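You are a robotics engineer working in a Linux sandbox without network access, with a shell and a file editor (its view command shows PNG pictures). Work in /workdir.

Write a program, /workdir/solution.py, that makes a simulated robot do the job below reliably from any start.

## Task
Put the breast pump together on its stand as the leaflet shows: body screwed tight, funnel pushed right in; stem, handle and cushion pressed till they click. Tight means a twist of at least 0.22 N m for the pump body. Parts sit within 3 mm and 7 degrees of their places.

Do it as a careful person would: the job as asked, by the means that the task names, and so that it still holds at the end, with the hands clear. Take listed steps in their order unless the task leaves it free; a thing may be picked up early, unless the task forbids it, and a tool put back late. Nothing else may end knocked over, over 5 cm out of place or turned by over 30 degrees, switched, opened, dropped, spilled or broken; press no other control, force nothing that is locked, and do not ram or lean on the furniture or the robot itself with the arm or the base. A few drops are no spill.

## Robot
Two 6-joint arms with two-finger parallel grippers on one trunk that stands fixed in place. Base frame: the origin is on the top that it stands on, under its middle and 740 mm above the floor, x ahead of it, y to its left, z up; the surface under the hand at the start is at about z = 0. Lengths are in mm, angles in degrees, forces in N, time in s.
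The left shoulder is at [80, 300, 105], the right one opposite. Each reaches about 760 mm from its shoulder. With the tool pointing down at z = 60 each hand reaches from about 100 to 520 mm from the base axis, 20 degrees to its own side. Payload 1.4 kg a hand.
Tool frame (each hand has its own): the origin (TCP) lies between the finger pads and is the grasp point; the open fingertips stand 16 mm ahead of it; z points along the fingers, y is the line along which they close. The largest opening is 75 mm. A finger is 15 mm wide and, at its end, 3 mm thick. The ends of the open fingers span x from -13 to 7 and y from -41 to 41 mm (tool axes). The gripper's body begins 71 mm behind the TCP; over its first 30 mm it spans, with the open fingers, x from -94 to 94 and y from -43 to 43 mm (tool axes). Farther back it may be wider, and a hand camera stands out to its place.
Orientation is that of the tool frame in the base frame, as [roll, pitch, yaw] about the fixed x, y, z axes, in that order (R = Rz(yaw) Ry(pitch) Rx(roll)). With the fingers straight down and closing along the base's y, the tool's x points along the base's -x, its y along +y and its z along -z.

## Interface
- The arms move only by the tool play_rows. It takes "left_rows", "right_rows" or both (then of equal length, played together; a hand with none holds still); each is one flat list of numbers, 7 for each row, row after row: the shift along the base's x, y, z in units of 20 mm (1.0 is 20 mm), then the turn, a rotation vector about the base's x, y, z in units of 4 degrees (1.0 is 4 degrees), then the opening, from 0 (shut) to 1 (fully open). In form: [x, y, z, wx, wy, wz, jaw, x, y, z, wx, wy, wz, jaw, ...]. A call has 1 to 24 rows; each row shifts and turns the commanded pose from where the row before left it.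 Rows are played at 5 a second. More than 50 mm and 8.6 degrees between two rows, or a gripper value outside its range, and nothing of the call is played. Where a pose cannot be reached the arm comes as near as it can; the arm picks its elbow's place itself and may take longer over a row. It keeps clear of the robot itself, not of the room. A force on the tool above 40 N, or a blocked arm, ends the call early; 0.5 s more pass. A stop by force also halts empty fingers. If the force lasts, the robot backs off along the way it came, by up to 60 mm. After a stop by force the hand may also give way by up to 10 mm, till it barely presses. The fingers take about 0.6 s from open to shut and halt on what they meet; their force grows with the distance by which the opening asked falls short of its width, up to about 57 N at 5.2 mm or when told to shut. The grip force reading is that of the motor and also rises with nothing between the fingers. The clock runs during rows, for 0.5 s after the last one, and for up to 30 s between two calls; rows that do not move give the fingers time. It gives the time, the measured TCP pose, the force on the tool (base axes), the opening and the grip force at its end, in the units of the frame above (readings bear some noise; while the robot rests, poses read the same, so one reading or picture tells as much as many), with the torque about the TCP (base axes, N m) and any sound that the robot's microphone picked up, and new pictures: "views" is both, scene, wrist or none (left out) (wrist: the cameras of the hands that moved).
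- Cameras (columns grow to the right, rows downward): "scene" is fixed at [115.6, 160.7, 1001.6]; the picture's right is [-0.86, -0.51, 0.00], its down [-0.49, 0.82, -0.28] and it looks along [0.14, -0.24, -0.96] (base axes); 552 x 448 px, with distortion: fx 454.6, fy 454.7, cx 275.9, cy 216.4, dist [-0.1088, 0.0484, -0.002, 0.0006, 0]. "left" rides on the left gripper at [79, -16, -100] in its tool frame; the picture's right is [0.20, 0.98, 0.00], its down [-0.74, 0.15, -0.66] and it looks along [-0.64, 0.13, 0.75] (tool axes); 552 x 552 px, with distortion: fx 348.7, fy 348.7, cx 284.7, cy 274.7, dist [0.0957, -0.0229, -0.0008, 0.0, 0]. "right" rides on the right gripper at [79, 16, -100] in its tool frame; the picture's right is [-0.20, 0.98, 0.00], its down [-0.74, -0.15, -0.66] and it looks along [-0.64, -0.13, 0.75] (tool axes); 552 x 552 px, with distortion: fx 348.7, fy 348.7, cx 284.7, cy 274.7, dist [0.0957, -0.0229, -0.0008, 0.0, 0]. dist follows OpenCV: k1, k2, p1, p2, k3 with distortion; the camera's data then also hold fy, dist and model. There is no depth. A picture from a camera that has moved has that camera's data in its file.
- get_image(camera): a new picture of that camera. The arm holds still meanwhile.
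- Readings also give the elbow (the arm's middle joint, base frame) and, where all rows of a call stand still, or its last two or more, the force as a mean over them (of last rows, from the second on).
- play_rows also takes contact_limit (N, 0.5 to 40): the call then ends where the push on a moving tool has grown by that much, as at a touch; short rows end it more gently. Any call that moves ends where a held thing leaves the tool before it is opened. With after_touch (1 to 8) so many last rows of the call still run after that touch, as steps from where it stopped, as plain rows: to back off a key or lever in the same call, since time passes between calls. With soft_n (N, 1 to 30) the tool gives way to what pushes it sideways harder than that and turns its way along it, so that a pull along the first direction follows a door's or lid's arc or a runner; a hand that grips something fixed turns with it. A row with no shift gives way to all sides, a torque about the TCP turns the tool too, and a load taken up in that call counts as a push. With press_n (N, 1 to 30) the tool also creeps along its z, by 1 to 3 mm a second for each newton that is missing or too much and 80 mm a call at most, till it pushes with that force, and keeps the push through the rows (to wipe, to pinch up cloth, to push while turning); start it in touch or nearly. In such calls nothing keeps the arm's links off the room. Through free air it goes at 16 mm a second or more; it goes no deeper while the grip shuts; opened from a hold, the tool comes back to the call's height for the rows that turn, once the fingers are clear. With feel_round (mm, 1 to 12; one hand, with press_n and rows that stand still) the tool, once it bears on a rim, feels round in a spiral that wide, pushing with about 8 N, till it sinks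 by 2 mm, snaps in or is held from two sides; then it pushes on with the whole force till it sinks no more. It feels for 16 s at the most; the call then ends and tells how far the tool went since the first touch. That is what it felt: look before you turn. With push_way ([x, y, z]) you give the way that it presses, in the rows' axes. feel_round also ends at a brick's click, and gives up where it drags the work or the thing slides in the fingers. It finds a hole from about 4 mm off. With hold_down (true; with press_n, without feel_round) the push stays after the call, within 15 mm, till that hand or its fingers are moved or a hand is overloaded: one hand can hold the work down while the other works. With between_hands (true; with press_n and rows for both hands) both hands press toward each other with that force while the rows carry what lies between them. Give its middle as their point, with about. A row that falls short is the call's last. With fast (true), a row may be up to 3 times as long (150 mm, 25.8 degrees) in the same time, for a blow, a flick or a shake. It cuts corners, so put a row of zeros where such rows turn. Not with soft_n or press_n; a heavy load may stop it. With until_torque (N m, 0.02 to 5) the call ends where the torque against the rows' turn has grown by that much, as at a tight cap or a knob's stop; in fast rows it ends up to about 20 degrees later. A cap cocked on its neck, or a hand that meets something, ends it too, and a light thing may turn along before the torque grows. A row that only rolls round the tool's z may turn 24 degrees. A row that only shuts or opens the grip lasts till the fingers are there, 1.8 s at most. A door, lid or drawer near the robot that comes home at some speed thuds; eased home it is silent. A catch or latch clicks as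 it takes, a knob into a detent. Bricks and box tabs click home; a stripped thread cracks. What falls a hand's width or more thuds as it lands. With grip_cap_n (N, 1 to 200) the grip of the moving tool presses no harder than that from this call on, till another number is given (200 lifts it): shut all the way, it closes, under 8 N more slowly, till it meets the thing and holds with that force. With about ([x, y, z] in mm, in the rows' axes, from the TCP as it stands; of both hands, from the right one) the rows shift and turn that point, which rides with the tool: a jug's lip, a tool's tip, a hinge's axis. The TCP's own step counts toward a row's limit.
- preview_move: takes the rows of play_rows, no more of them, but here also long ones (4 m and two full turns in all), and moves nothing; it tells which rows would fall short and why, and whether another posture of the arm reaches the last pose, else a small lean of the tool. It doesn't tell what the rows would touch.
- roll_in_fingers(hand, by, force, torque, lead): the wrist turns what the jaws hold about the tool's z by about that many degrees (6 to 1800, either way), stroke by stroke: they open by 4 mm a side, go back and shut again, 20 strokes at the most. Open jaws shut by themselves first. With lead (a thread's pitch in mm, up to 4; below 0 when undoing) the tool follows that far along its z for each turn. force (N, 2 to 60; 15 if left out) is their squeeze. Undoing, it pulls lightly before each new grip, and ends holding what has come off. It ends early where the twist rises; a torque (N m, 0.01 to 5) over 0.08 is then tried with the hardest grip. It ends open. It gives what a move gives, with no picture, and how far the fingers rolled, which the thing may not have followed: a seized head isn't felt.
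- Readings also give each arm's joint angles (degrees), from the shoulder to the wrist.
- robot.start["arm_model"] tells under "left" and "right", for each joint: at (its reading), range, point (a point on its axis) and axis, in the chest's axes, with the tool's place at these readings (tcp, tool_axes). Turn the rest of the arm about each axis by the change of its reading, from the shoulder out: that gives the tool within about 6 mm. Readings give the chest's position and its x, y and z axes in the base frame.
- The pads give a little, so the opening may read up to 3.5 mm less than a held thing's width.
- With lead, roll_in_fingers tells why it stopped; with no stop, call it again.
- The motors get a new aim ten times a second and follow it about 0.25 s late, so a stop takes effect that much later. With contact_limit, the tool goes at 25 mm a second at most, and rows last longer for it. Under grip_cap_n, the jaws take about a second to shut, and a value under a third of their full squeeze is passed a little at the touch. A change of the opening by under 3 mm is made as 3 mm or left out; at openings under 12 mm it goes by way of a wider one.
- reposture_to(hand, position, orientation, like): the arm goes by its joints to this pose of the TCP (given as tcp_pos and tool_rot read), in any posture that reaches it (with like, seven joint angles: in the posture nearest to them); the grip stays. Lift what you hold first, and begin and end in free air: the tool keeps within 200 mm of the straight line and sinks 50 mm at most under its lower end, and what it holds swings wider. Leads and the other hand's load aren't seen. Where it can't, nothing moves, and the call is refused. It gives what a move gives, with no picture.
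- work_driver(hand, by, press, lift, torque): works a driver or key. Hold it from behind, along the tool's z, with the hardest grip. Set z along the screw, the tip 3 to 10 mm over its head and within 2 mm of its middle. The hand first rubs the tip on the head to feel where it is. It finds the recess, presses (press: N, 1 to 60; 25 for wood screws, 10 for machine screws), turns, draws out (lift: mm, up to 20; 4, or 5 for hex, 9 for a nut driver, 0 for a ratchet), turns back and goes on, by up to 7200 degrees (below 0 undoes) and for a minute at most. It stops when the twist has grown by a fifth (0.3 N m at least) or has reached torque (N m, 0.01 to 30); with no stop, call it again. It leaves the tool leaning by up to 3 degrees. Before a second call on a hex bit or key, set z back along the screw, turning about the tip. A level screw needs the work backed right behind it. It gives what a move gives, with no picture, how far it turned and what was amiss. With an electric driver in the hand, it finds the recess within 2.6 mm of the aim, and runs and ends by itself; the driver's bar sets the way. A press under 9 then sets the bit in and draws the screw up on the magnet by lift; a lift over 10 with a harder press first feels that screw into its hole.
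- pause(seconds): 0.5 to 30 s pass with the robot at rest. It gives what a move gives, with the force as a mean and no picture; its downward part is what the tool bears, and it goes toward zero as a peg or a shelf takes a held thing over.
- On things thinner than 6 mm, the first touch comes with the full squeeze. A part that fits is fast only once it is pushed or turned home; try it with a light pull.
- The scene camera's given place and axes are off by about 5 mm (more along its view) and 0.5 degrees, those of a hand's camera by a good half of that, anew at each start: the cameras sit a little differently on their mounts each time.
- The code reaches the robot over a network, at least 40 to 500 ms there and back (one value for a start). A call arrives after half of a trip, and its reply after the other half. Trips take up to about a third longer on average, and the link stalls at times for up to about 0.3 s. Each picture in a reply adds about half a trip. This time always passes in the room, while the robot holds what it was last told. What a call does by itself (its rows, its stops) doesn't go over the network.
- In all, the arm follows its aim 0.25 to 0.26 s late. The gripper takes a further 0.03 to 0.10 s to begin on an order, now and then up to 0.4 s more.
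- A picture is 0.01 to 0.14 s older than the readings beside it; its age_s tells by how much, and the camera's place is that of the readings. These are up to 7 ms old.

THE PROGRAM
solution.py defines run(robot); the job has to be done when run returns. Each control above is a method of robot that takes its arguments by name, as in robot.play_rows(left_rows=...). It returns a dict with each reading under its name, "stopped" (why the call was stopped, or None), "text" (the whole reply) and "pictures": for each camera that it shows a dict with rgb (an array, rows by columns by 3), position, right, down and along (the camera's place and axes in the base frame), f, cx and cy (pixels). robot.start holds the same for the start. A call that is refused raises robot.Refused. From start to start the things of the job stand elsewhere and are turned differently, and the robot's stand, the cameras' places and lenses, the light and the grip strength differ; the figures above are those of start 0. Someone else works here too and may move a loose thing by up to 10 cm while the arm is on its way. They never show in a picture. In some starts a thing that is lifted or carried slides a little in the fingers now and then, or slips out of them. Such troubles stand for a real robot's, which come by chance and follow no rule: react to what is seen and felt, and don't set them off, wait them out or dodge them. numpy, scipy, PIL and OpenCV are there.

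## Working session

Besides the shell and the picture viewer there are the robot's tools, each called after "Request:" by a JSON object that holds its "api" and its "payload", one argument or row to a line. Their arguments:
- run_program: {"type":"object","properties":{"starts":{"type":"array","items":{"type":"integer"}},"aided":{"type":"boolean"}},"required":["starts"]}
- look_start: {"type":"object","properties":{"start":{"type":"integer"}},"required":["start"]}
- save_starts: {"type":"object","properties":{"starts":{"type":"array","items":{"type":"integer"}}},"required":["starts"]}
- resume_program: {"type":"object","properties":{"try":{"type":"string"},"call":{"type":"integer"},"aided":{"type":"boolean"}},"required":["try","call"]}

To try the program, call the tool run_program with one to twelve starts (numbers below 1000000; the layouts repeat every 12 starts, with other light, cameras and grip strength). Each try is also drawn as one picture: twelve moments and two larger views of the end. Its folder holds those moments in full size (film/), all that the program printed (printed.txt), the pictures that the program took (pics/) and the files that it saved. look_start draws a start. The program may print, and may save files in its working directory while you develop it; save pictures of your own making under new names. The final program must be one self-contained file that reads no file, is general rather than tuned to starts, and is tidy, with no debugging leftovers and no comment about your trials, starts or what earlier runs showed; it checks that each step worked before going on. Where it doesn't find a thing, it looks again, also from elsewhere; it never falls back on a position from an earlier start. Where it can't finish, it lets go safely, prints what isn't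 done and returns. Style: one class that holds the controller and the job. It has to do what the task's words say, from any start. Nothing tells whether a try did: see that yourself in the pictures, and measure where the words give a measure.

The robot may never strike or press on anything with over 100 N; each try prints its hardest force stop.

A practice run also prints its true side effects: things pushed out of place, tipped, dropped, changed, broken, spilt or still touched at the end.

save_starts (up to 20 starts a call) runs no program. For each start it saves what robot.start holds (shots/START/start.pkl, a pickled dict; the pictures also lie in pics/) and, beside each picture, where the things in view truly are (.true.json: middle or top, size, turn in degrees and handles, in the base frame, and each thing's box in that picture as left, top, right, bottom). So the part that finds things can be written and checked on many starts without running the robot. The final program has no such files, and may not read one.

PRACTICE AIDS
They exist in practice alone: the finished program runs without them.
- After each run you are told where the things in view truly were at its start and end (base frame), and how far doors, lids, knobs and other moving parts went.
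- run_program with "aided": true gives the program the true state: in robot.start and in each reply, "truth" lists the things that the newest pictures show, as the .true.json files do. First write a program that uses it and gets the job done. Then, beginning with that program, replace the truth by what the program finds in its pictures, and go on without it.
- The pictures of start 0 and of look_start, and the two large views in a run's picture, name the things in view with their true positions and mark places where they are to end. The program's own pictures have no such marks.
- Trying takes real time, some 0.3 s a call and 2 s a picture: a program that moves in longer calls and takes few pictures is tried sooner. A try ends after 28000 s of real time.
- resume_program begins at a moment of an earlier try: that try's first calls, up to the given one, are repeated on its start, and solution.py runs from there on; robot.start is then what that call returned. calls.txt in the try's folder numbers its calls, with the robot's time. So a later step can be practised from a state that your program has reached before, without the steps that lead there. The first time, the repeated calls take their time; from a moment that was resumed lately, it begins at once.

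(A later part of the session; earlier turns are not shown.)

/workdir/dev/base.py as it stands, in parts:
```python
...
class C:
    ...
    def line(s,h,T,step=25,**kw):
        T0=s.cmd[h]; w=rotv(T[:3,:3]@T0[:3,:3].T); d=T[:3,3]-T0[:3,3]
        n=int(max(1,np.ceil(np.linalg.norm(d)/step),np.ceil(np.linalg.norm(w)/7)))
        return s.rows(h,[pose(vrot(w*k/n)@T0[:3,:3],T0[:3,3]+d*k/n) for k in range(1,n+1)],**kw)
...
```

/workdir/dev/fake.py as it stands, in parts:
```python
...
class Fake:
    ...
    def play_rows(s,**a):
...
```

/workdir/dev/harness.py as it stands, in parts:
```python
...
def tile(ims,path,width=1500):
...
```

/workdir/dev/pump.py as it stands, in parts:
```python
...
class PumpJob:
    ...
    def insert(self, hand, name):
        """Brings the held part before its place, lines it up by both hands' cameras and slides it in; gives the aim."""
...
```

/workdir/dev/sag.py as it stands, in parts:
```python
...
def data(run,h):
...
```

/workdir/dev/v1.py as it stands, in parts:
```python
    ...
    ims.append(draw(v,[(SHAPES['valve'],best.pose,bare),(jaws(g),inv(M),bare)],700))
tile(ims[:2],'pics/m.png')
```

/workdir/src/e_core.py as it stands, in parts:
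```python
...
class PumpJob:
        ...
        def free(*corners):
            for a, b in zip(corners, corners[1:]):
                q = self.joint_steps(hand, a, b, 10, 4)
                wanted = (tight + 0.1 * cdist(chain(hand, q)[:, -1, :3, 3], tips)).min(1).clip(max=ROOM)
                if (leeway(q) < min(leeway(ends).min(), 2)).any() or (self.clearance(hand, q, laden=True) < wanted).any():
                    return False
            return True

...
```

```bash
cd /workdir; cat dev/aims.py; cat dev/sag.py; head -c 1500 runs/033_start17/calls.txt | tail -c 600
```

```text
import sys,pickle,glob; sys.path.insert(0,'/workdir/dev')
from harness import *
np.set_printoptions(precision=2)
def pose(L,h): return to_pose(np.r_[Rotation.from_euler('xyz',L[h+'_tool_rot'],degrees=True).as_rotvec(degrees=True),L[h+'_tcp_pos']])
run,ck,h=sys.argv[1:4]; rng=[tuple(map(int,x.split('-'))) for x in sys.argv[4:]]
c=pickle.load(open(glob.glob(f'runs/{run}*/calls.pkl')[0],'rb')); st=pickle.load(open('runs/'+ck,'rb')); aim=chain(h,st['arms'][h].aim)[-1]; n=st['n']
for ctl,a,L in c[1:]:
    n+=1
    if ctl!='play_rows' or h+'_rows' not in a: continue
    R=np.reshape(a[h+'_rows'],(-1,7))
    for r in R:
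        T=aim.copy(); T[:3,:3]=Rotation.from_rotvec(r[3:6]*4,degrees=True).as_matrix()@T[:3,:3]; T[:3,3]+=r[:3]*20; aim=T
    q=joint_angles(h,pose(L,h)); qa=joint_angles(h,aim)
    if any(lo<=n<=hi for lo,hi in rng): print(n,len(R),'F',L[h+'_ft_force'],'lag',qa-q)
    if any(lo<=n<=hi for lo,hi in rng):
        links=chain(h,q); s=SIDE[h]; F=np.array(L[h+'_ft_force']); M=np.array(L[h+'_wrist_torque']); p=links[-1,:3,3]
        f=lambda F,M: np.array([sg*l[:3,ax]@(np.cross(p-l[:3,3],F)/1000+M) for l,ax,sg in zip(links,(2,1,1,1,2,0),(-s,1,1,1,s,-s))])
        print('      tau',-f(F,M),'per 10N',-f(10*UP,np.zeros(3)))
import sys,pickle,glob
sys.path.insert(0,'/workdir/dev')
from harness import *
np.set_printoptions(precision=2)
def pose(L,h): return to_pose(np.r_[Rotation.from_euler('xyz',L[h+'_tool_rot'],degrees=True).as_rotvec(degrees=True),L[h+'_tcp_pos']])
def data(run,h):
    C=pickle.load(open(glob.glob(f'/workdir/runs/{run}*')[0]+'/calls.pkl','rb')); T=pose(C[0][2],h); out=[]
    for n,(c,a,L) in enumerate(C):
        if h+'_rows' not in a: continue
        for r in np.reshape(a[h+'_rows'],(-1,7)):
            T[:3,3]+=20*r[:3]; T[:3,:3]=Rotation.from_rotvec(4*r[3:6],degrees=True).as_matrix()@T[:3,:3]
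        P=pose(L,h)
        if L['stopped'] or any('out of reach' in k for k in L): T=P.copy(); continue
        q=joint_angles(h,P); aim=joint_angles(h,T); F=np.array(L[h+'_ft_force']); M=np.array(L[h+'_wrist_torque'])
        load=np.r_[M+np.cross(P[:3,3],F)/1000,np.degrees(F)/1000]; tau=-load@joint_axes(h,chain(h,q))
        out.append(np.r_[n,q,aim-q,tau,F,(T-P)[:3,3]])
    return np.array(out)
if __name__=='__main__':
  for run in sys.argv[1:]:
    for h in SIDE:
        D=data(run,h); q,d,tau=D[:,1:7],D[:,7:13],D[:,13:19]; print(run,h,len(D))
        free=norm(D[:,19:22],axis=1)<7
        K=[np.polyfit(tau[:,j]/STIFFNESS[j],d[:,j],1) for j in range(6)]
        print(' slope',np.array(K)[:,0],'offs',np.array(K)[:,1]); r=d-tau/STIFFNESS
        print(' free d mean',d[free].mean(0),'sd',d[free].std(0),'| resid sd',r.std(0),'step sd',np.median(np.abs(np.diff(r,axis=0)),0)*1.05)
        print(' tcp lag mean',D[free,22:].mean(0),'sd',D[free,22:].std(0),'F mean',D[free,19:22].mean(0),'sd',D[free,19:22].std(0))
y_rows
47 59.9 s play_rows
48 61.0 s play_rows
49 62.0 s play_rows
50 64.1 s play_rows
51 64.3 s get_image
52 64.8 s get_image
53 66.2 s play_rows
54 67.5 s play_rows
55 68.7 s play_rows
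56 69.7 s play_rows
57 70.8 s play_rows
58 71.8 s play_rows
59 72.0 s get_image
60 72.5 s get_image
61 73.7 s play_rows
62 74.8 s play_rows
63 75.8 s play_rows
64 76.9 s play_rows
65 79.0 s play_rows
66 79.2 s get_image
67 79.7 s get_image
68 81.9 s play_rows
69 83.5 s play_rows
70 85.8 s play_rows
71 86.0 s get_image
72 86.6 s get_image
73 92.3 s play_rows
74 93.1 s play_rows
75 96.8 s play_rows
76 97.0 s get
```

```bash
cd /workdir; cat > dev/fric.py <<'E'
import sys; sys.path.insert(0,'/workdir/dev')
from sag import *
import matplotlib; matplotlib.use('Agg'); import matplotlib.pyplot as plt
fig,ax=plt.subplots(4,6,figsize=(16,9))
for i,(run,h) in enumerate((('031_start16','left'),('031_start23','right'))):
    D=data(run,h); q,d=D[:,1:7],D[:,7:13]; aim=q+d; free=norm(D[:,19:22],axis=1)<8
    ok=free[1:]&free[:-1]; da=np.diff(aim,axis=0)[ok]; dq=np.diff(q,axis=0)[ok]; d0=d[:-1][ok]; d1=d[1:][ok]
    for j in range(6):
        sm=np.abs(da[:,j])<1
        ax[2*i,j].plot((d0+da)[sm,j],dq[sm,j],'.',ms=3); ax[2*i,j].set_title(f'j{j+1} dq vs lag+daim'); ax[2*i,j].grid()
        ax[2*i+1,j].plot(np.arcsinh(da[:,j]*3),d1[:,j],'.',ms=3); ax[2*i+1,j].set_title('lag after vs asinh(3 daim)'); ax[2*i+1,j].grid()
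plt.tight_layout(); plt.savefig('pics/m.png',dpi=90)
E
python dev/fric.py
```

```text
Traceback (most recent call last):
  File "/workdir/dev/fric.py", line 3, in <module>
    import matplotlib; matplotlib.use('Agg'); import matplotlib.pyplot as plt
    ^^^^^^^^^^^^^^^^^
ModuleNotFoundError: No module named 'matplotlib'
```

View /workdir/pics/m.png

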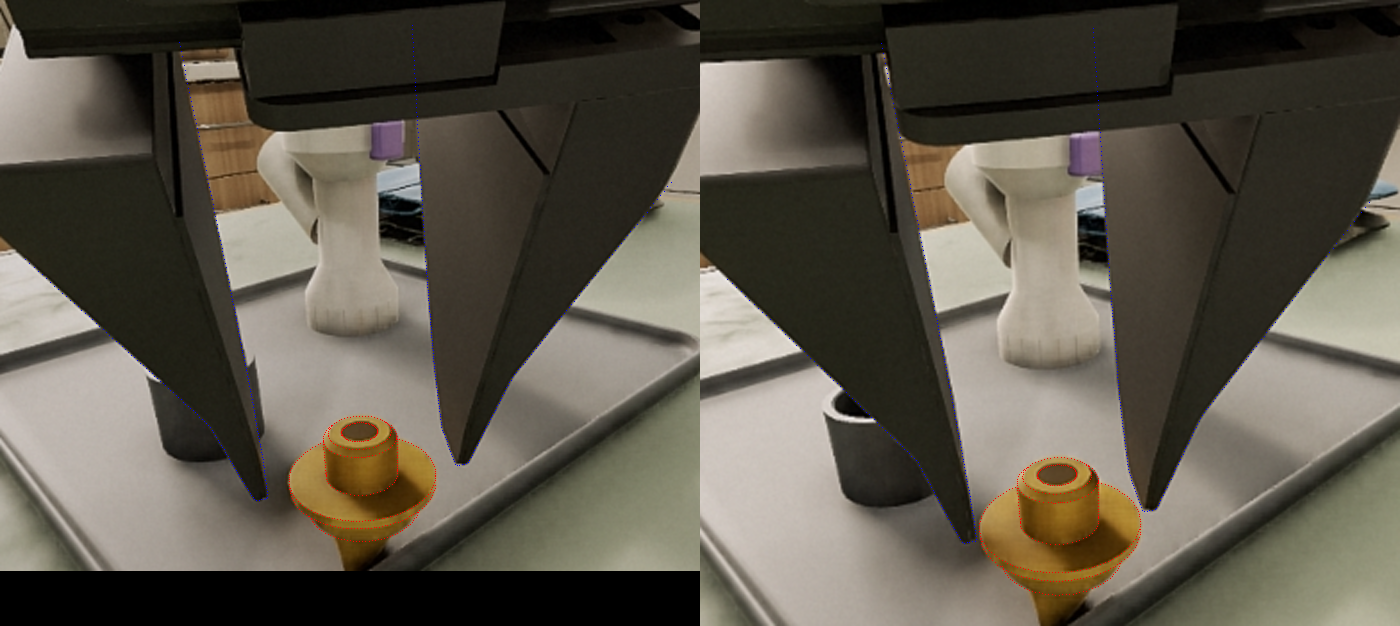

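```bash
cd /workdir; cat > dev/plot.py <<'E'
import numpy as np, cv2
def panel(x,y,title,xl=None,yl=None,size=(245,200),c=None):
    w,h=size; im=np.full((h,w,3),255,np.uint8)
    xl=xl or (np.min(x),np.max(x)); yl=yl or (np.min(y),np.max(y))
    f=lambda a,b:(int((a-xl[0])/(xl[1]-xl[0])*(w-1)),int((h-1)*(1-(b-yl[0])/(yl[1]-yl[0]))))
    cv2.line(im,f(xl[0],0),f(xl[1],0),(190,190,190)); cv2.line(im,f(0,yl[0]),f(0,yl[1]),(190,190,190)); cv2.rectangle(im,(0,0),(w-1,h-1),(0,0,0))
    for k,(a,b) in enumerate(zip(x,y)):
        if np.isfinite(a+b): cv2.circle(im,f(a,b),1,(0,0,200) if c is None or not c[k] else (220,0,0),-1)
    cv2.putText(im,f'{title} x{xl[0]:.2g}..{xl[1]:.2g} y{yl[0]:.2g}..{yl[1]:.2g}',(2,12),0,.36,(0,0,0)); return im
E
cat > dev/fric.py <<'E'
import sys; sys.path.insert(0,'/workdir/dev')
from sag import *
from plot import panel
ims=[]
for i,(run,h) in enumerate((('031_start16','left'),('031_start23','right'))):
    D=data(run,h); q,d=D[:,1:7],D[:,7:13]; aim=q+d; free=norm(D[:,19:22],axis=1)<8
    ok=free[1:]&free[:-1]; da=np.diff(aim,axis=0)[ok]; dq=np.diff(q,axis=0)[ok]; d0=d[:-1][ok]; d1=d[1:][ok]
    L=[.7]*3+[1.5]*3
    ims+=[panel(da[:,j],dq[:,j],f'j{j+1} dq|daim',(-L[j],L[j]),(-L[j],L[j])) for j in range(6)]
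    ims+=[panel(np.arcsinh(da[:,j]*10),d1[:,j],f'lag|asinh',(-7,7),(-L[j],L[j])) for j in range(6)]
tile(ims,'pics/m.png')
E
python dev/fric.py
```

```text
(no output)
```

View /workdir/pics/m.png

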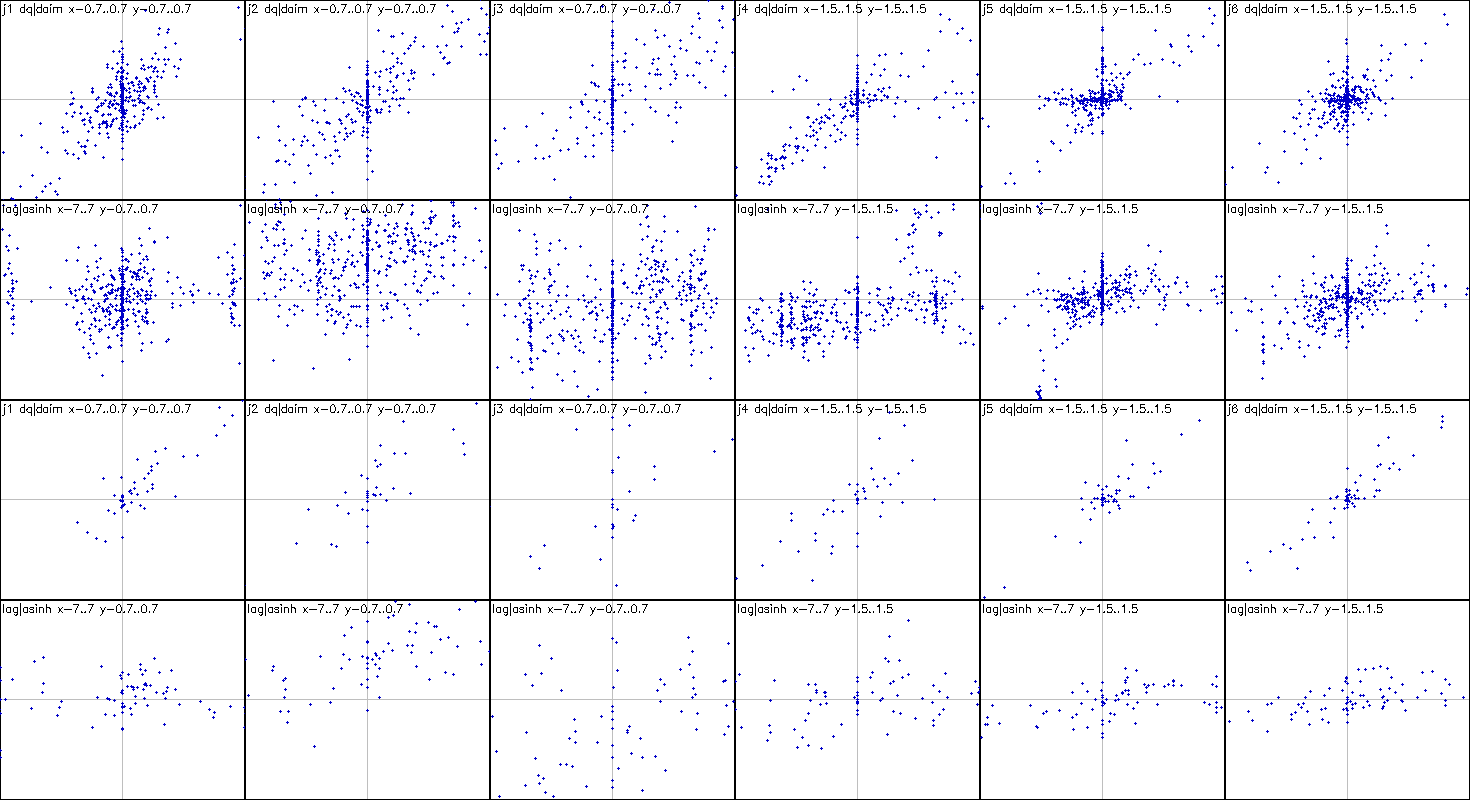

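```bash
cd /workdir; cat > solution.py <<'E'
import numpy as np
def run(robot):
    robot.play_rows(right_rows=[0,0,1,0,0,0,.56]*2)
    def series(label,d,n,rows=1,tail=1):
        p0=np.array(robot.pause(seconds=1)['right_tcp_pos']); o=[]
        for k in range(n):
            L=robot.play_rows(right_rows=[d[0]/20/rows,d[1]/20/rows,d[2]/20/rows,0,0,0,.56]*rows+[0,0,0,0,0,0,.56]*tail)
            o.append(np.array(L['right_tcp_pos'])-p0-np.array(d)*(k+1))
        print(label)
        for r in np.round(o,1).T: print('  ',*r)
    series('zero',(0,0,0),12)
    series('z .02',(0,0,.02),12)
    series('z .3',(0,0,.3),12)
    series('z -1',(0,0,-1),12)
    series('z 1 slow',(0,0,1),12,5)
    series('z -1 tail',(0,0,-1),12,1,6)
E
```

```text
(no output)
```

Request:
{"api": "resume_program", "payload": {
  "try": "031_start17",
  "call": 85
}}

```text
start 17: the program ran to its end; ended at 216 s after 79 calls; force stops 0; side effects: none; picture: runs/034_start17/film.png
truly, at the start (base frame, mm): pump stand middle [390.0, -48.0, 12.0], turned -74.0 degrees; milk collecting bottle middle [405.0, 180.0, 52.0], turned -90.0 degrees; duckbill valve middle [291.0, 150.0, 23.0], turned 12.0 degrees; pump diaphragm middle [314.0, -174.0, 15.0], turned -55.0 degrees; pump funnel middle [357.0, -300.0, 39.0], turned -84.0 degrees; pump body middle [395.0, 285.0, 51.0], turned -90.0 degrees; pull stem middle [286.0, -364.0, 21.0], turned -84.0 degrees; pump handle middle [427.0, -365.0, 56.0], turned -84.0 degrees; funnel cushion middle [354.0, -403.0, 19.0], turned -84.0 degrees; blue drying tray middle [357.0, -352.0, 53.0], turned -84.0 degrees; grey drying tray middle [350.0, 240.0, 16.0], turned -90.0 degrees; folded blue t-shirt middle [594.0, 344.0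, 30.0], turned 91.0 degrees; folded grey t-shirt middle [598.0, 351.0, 10.0], turned 89.0 degrees; yellow whale t-shirt middle [604.0, -447.0, 33.0], its own corners (two of the hem, then the upper outer ends) [[692.0, -412.0, 13.0], [610.0, -407.0, 2.0], [527.0, -379.0, 4.0], [639.0, -539.0, 1.0]], the middle of its top edge [523.0, -485.0, 6.0], 21% lying open; breast pump leaflet middle [607.0, -82.0, 133.0], turned -90.0 degrees
truly, at the end (base frame, mm): pump stand middle [389.0, -48.0, 12.0], turned -73.0 degrees; milk collecting bottle middle [389.0, -48.0, 53.0], turned -129.0 degrees; duckbill valve middle [291.0, 150.0, 23.0], turned 12.0 degrees; pump diaphragm middle [314.0, -174.0, 15.0], turned -55.0 degrees; pump funnel middle [357.0, -300.0, 39.0], turned -84.0 degrees; pump body middle [395.0, 285.0, 51.0], turned -90.0 degrees; pull stem middle [286.0, -364.0, 21.0], turned -84.0 degrees; pump handle middle [427.0, -365.0, 56.0], turned -84.0 degrees; funnel cushion middle [354.0, -403.0, 19.0], turned -84.0 degrees; grey drying tray middle [350.0, 240.0, 16.0], turned -90.0 degrees; folded blue t-shirt middle [594.0, 344.0, 30.0], turned 91.0 degrees; folded grey t-shirt middle [598.0, 351.0, 10.0], turned 89.0 degrees; breast pump leaflet middle [607.0, -82.0, 133.0], turned -90.0 degrees
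zero
   0.0 0.0 0.0 0.0 0.0 0.0 0.0 0.0 0.0 0.0 0.0 0.0
   0.1 0.1 0.1 0.1 0.1 0.1 0.2 0.2 0.2 0.2 0.2 0.2
   0.0 0.0 0.0 0.0 0.0 0.0 0.0 0.0 -0.1 -0.1 -0.1 -0.1
z .02
   0.0 0.0 0.0 0.0 0.0 0.0 0.0 0.0 0.0 0.0 0.0 0.0
   0.0 0.0 0.0 0.0 0.0 0.0 0.0 0.0 0.0 0.0 0.0 0.0
   -0.0 -0.0 -0.1 -0.2 -0.2 -0.2 -0.2 -0.3 -0.3 -0.3 -0.3 -0.4
z .3
   0.0 0.0 0.1 -0.1 -0.1 0.0 0.0 0.4 0.4 0.8 0.5 0.5
   0.0 0.0 0.3 0.3 0.3 0.8 0.8 0.2 0.2 0.1 0.1 0.1
   -0.3 -0.6 -0.4 -0.7 -1.0 -1.2 -1.4 -1.8 -1.9 -0.6 0.2 0.0
z -1
   -0.1 -1.0 -1.2 -0.4 -0.3 -0.5 -0.6 -1.0 -0.8 -1.0 -1.5 -0.8
   -0.2 0.2 -0.4 -0.6 -0.3 -0.5 -0.4 -0.6 -0.4 -0.4 0.1 -0.2
   0.4 0.3 -0.9 -0.5 -0.4 -1.4 -1.2 -1.9 -1.0 -2.0 -1.4 -0.3
z 1 slow
   0.0 0.6 0.5 0.0 0.0 1.4 0.7 0.0 1.1 0.5 0.6 0.9
   0.2 -0.6 -0.3 0.4 0.2 -0.1 0.4 -0.2 1.0 0.5 0.1 0.2
   -1.0 -1.2 -1.7 -1.5 -1.6 -0.9 -0.2 -1.2 -0.3 0.1 -1.7 0.5
z -1 tail
   -1.0 -1.2 -1.1 -0.9 -0.6 0.0 -0.3 -0.2 -0.3 0.0 -0.3 -0.6
   0.2 0.1 -1.0 -0.6 -0.6 -0.4 -0.8 -0.3 0.1 0.7 0.0 1.3
   -0.2 -1.3 -1.5 -1.8 -2.1 -2.4 -2.4 -1.5 -0.4 -0.8 -2.6 -2.5
```

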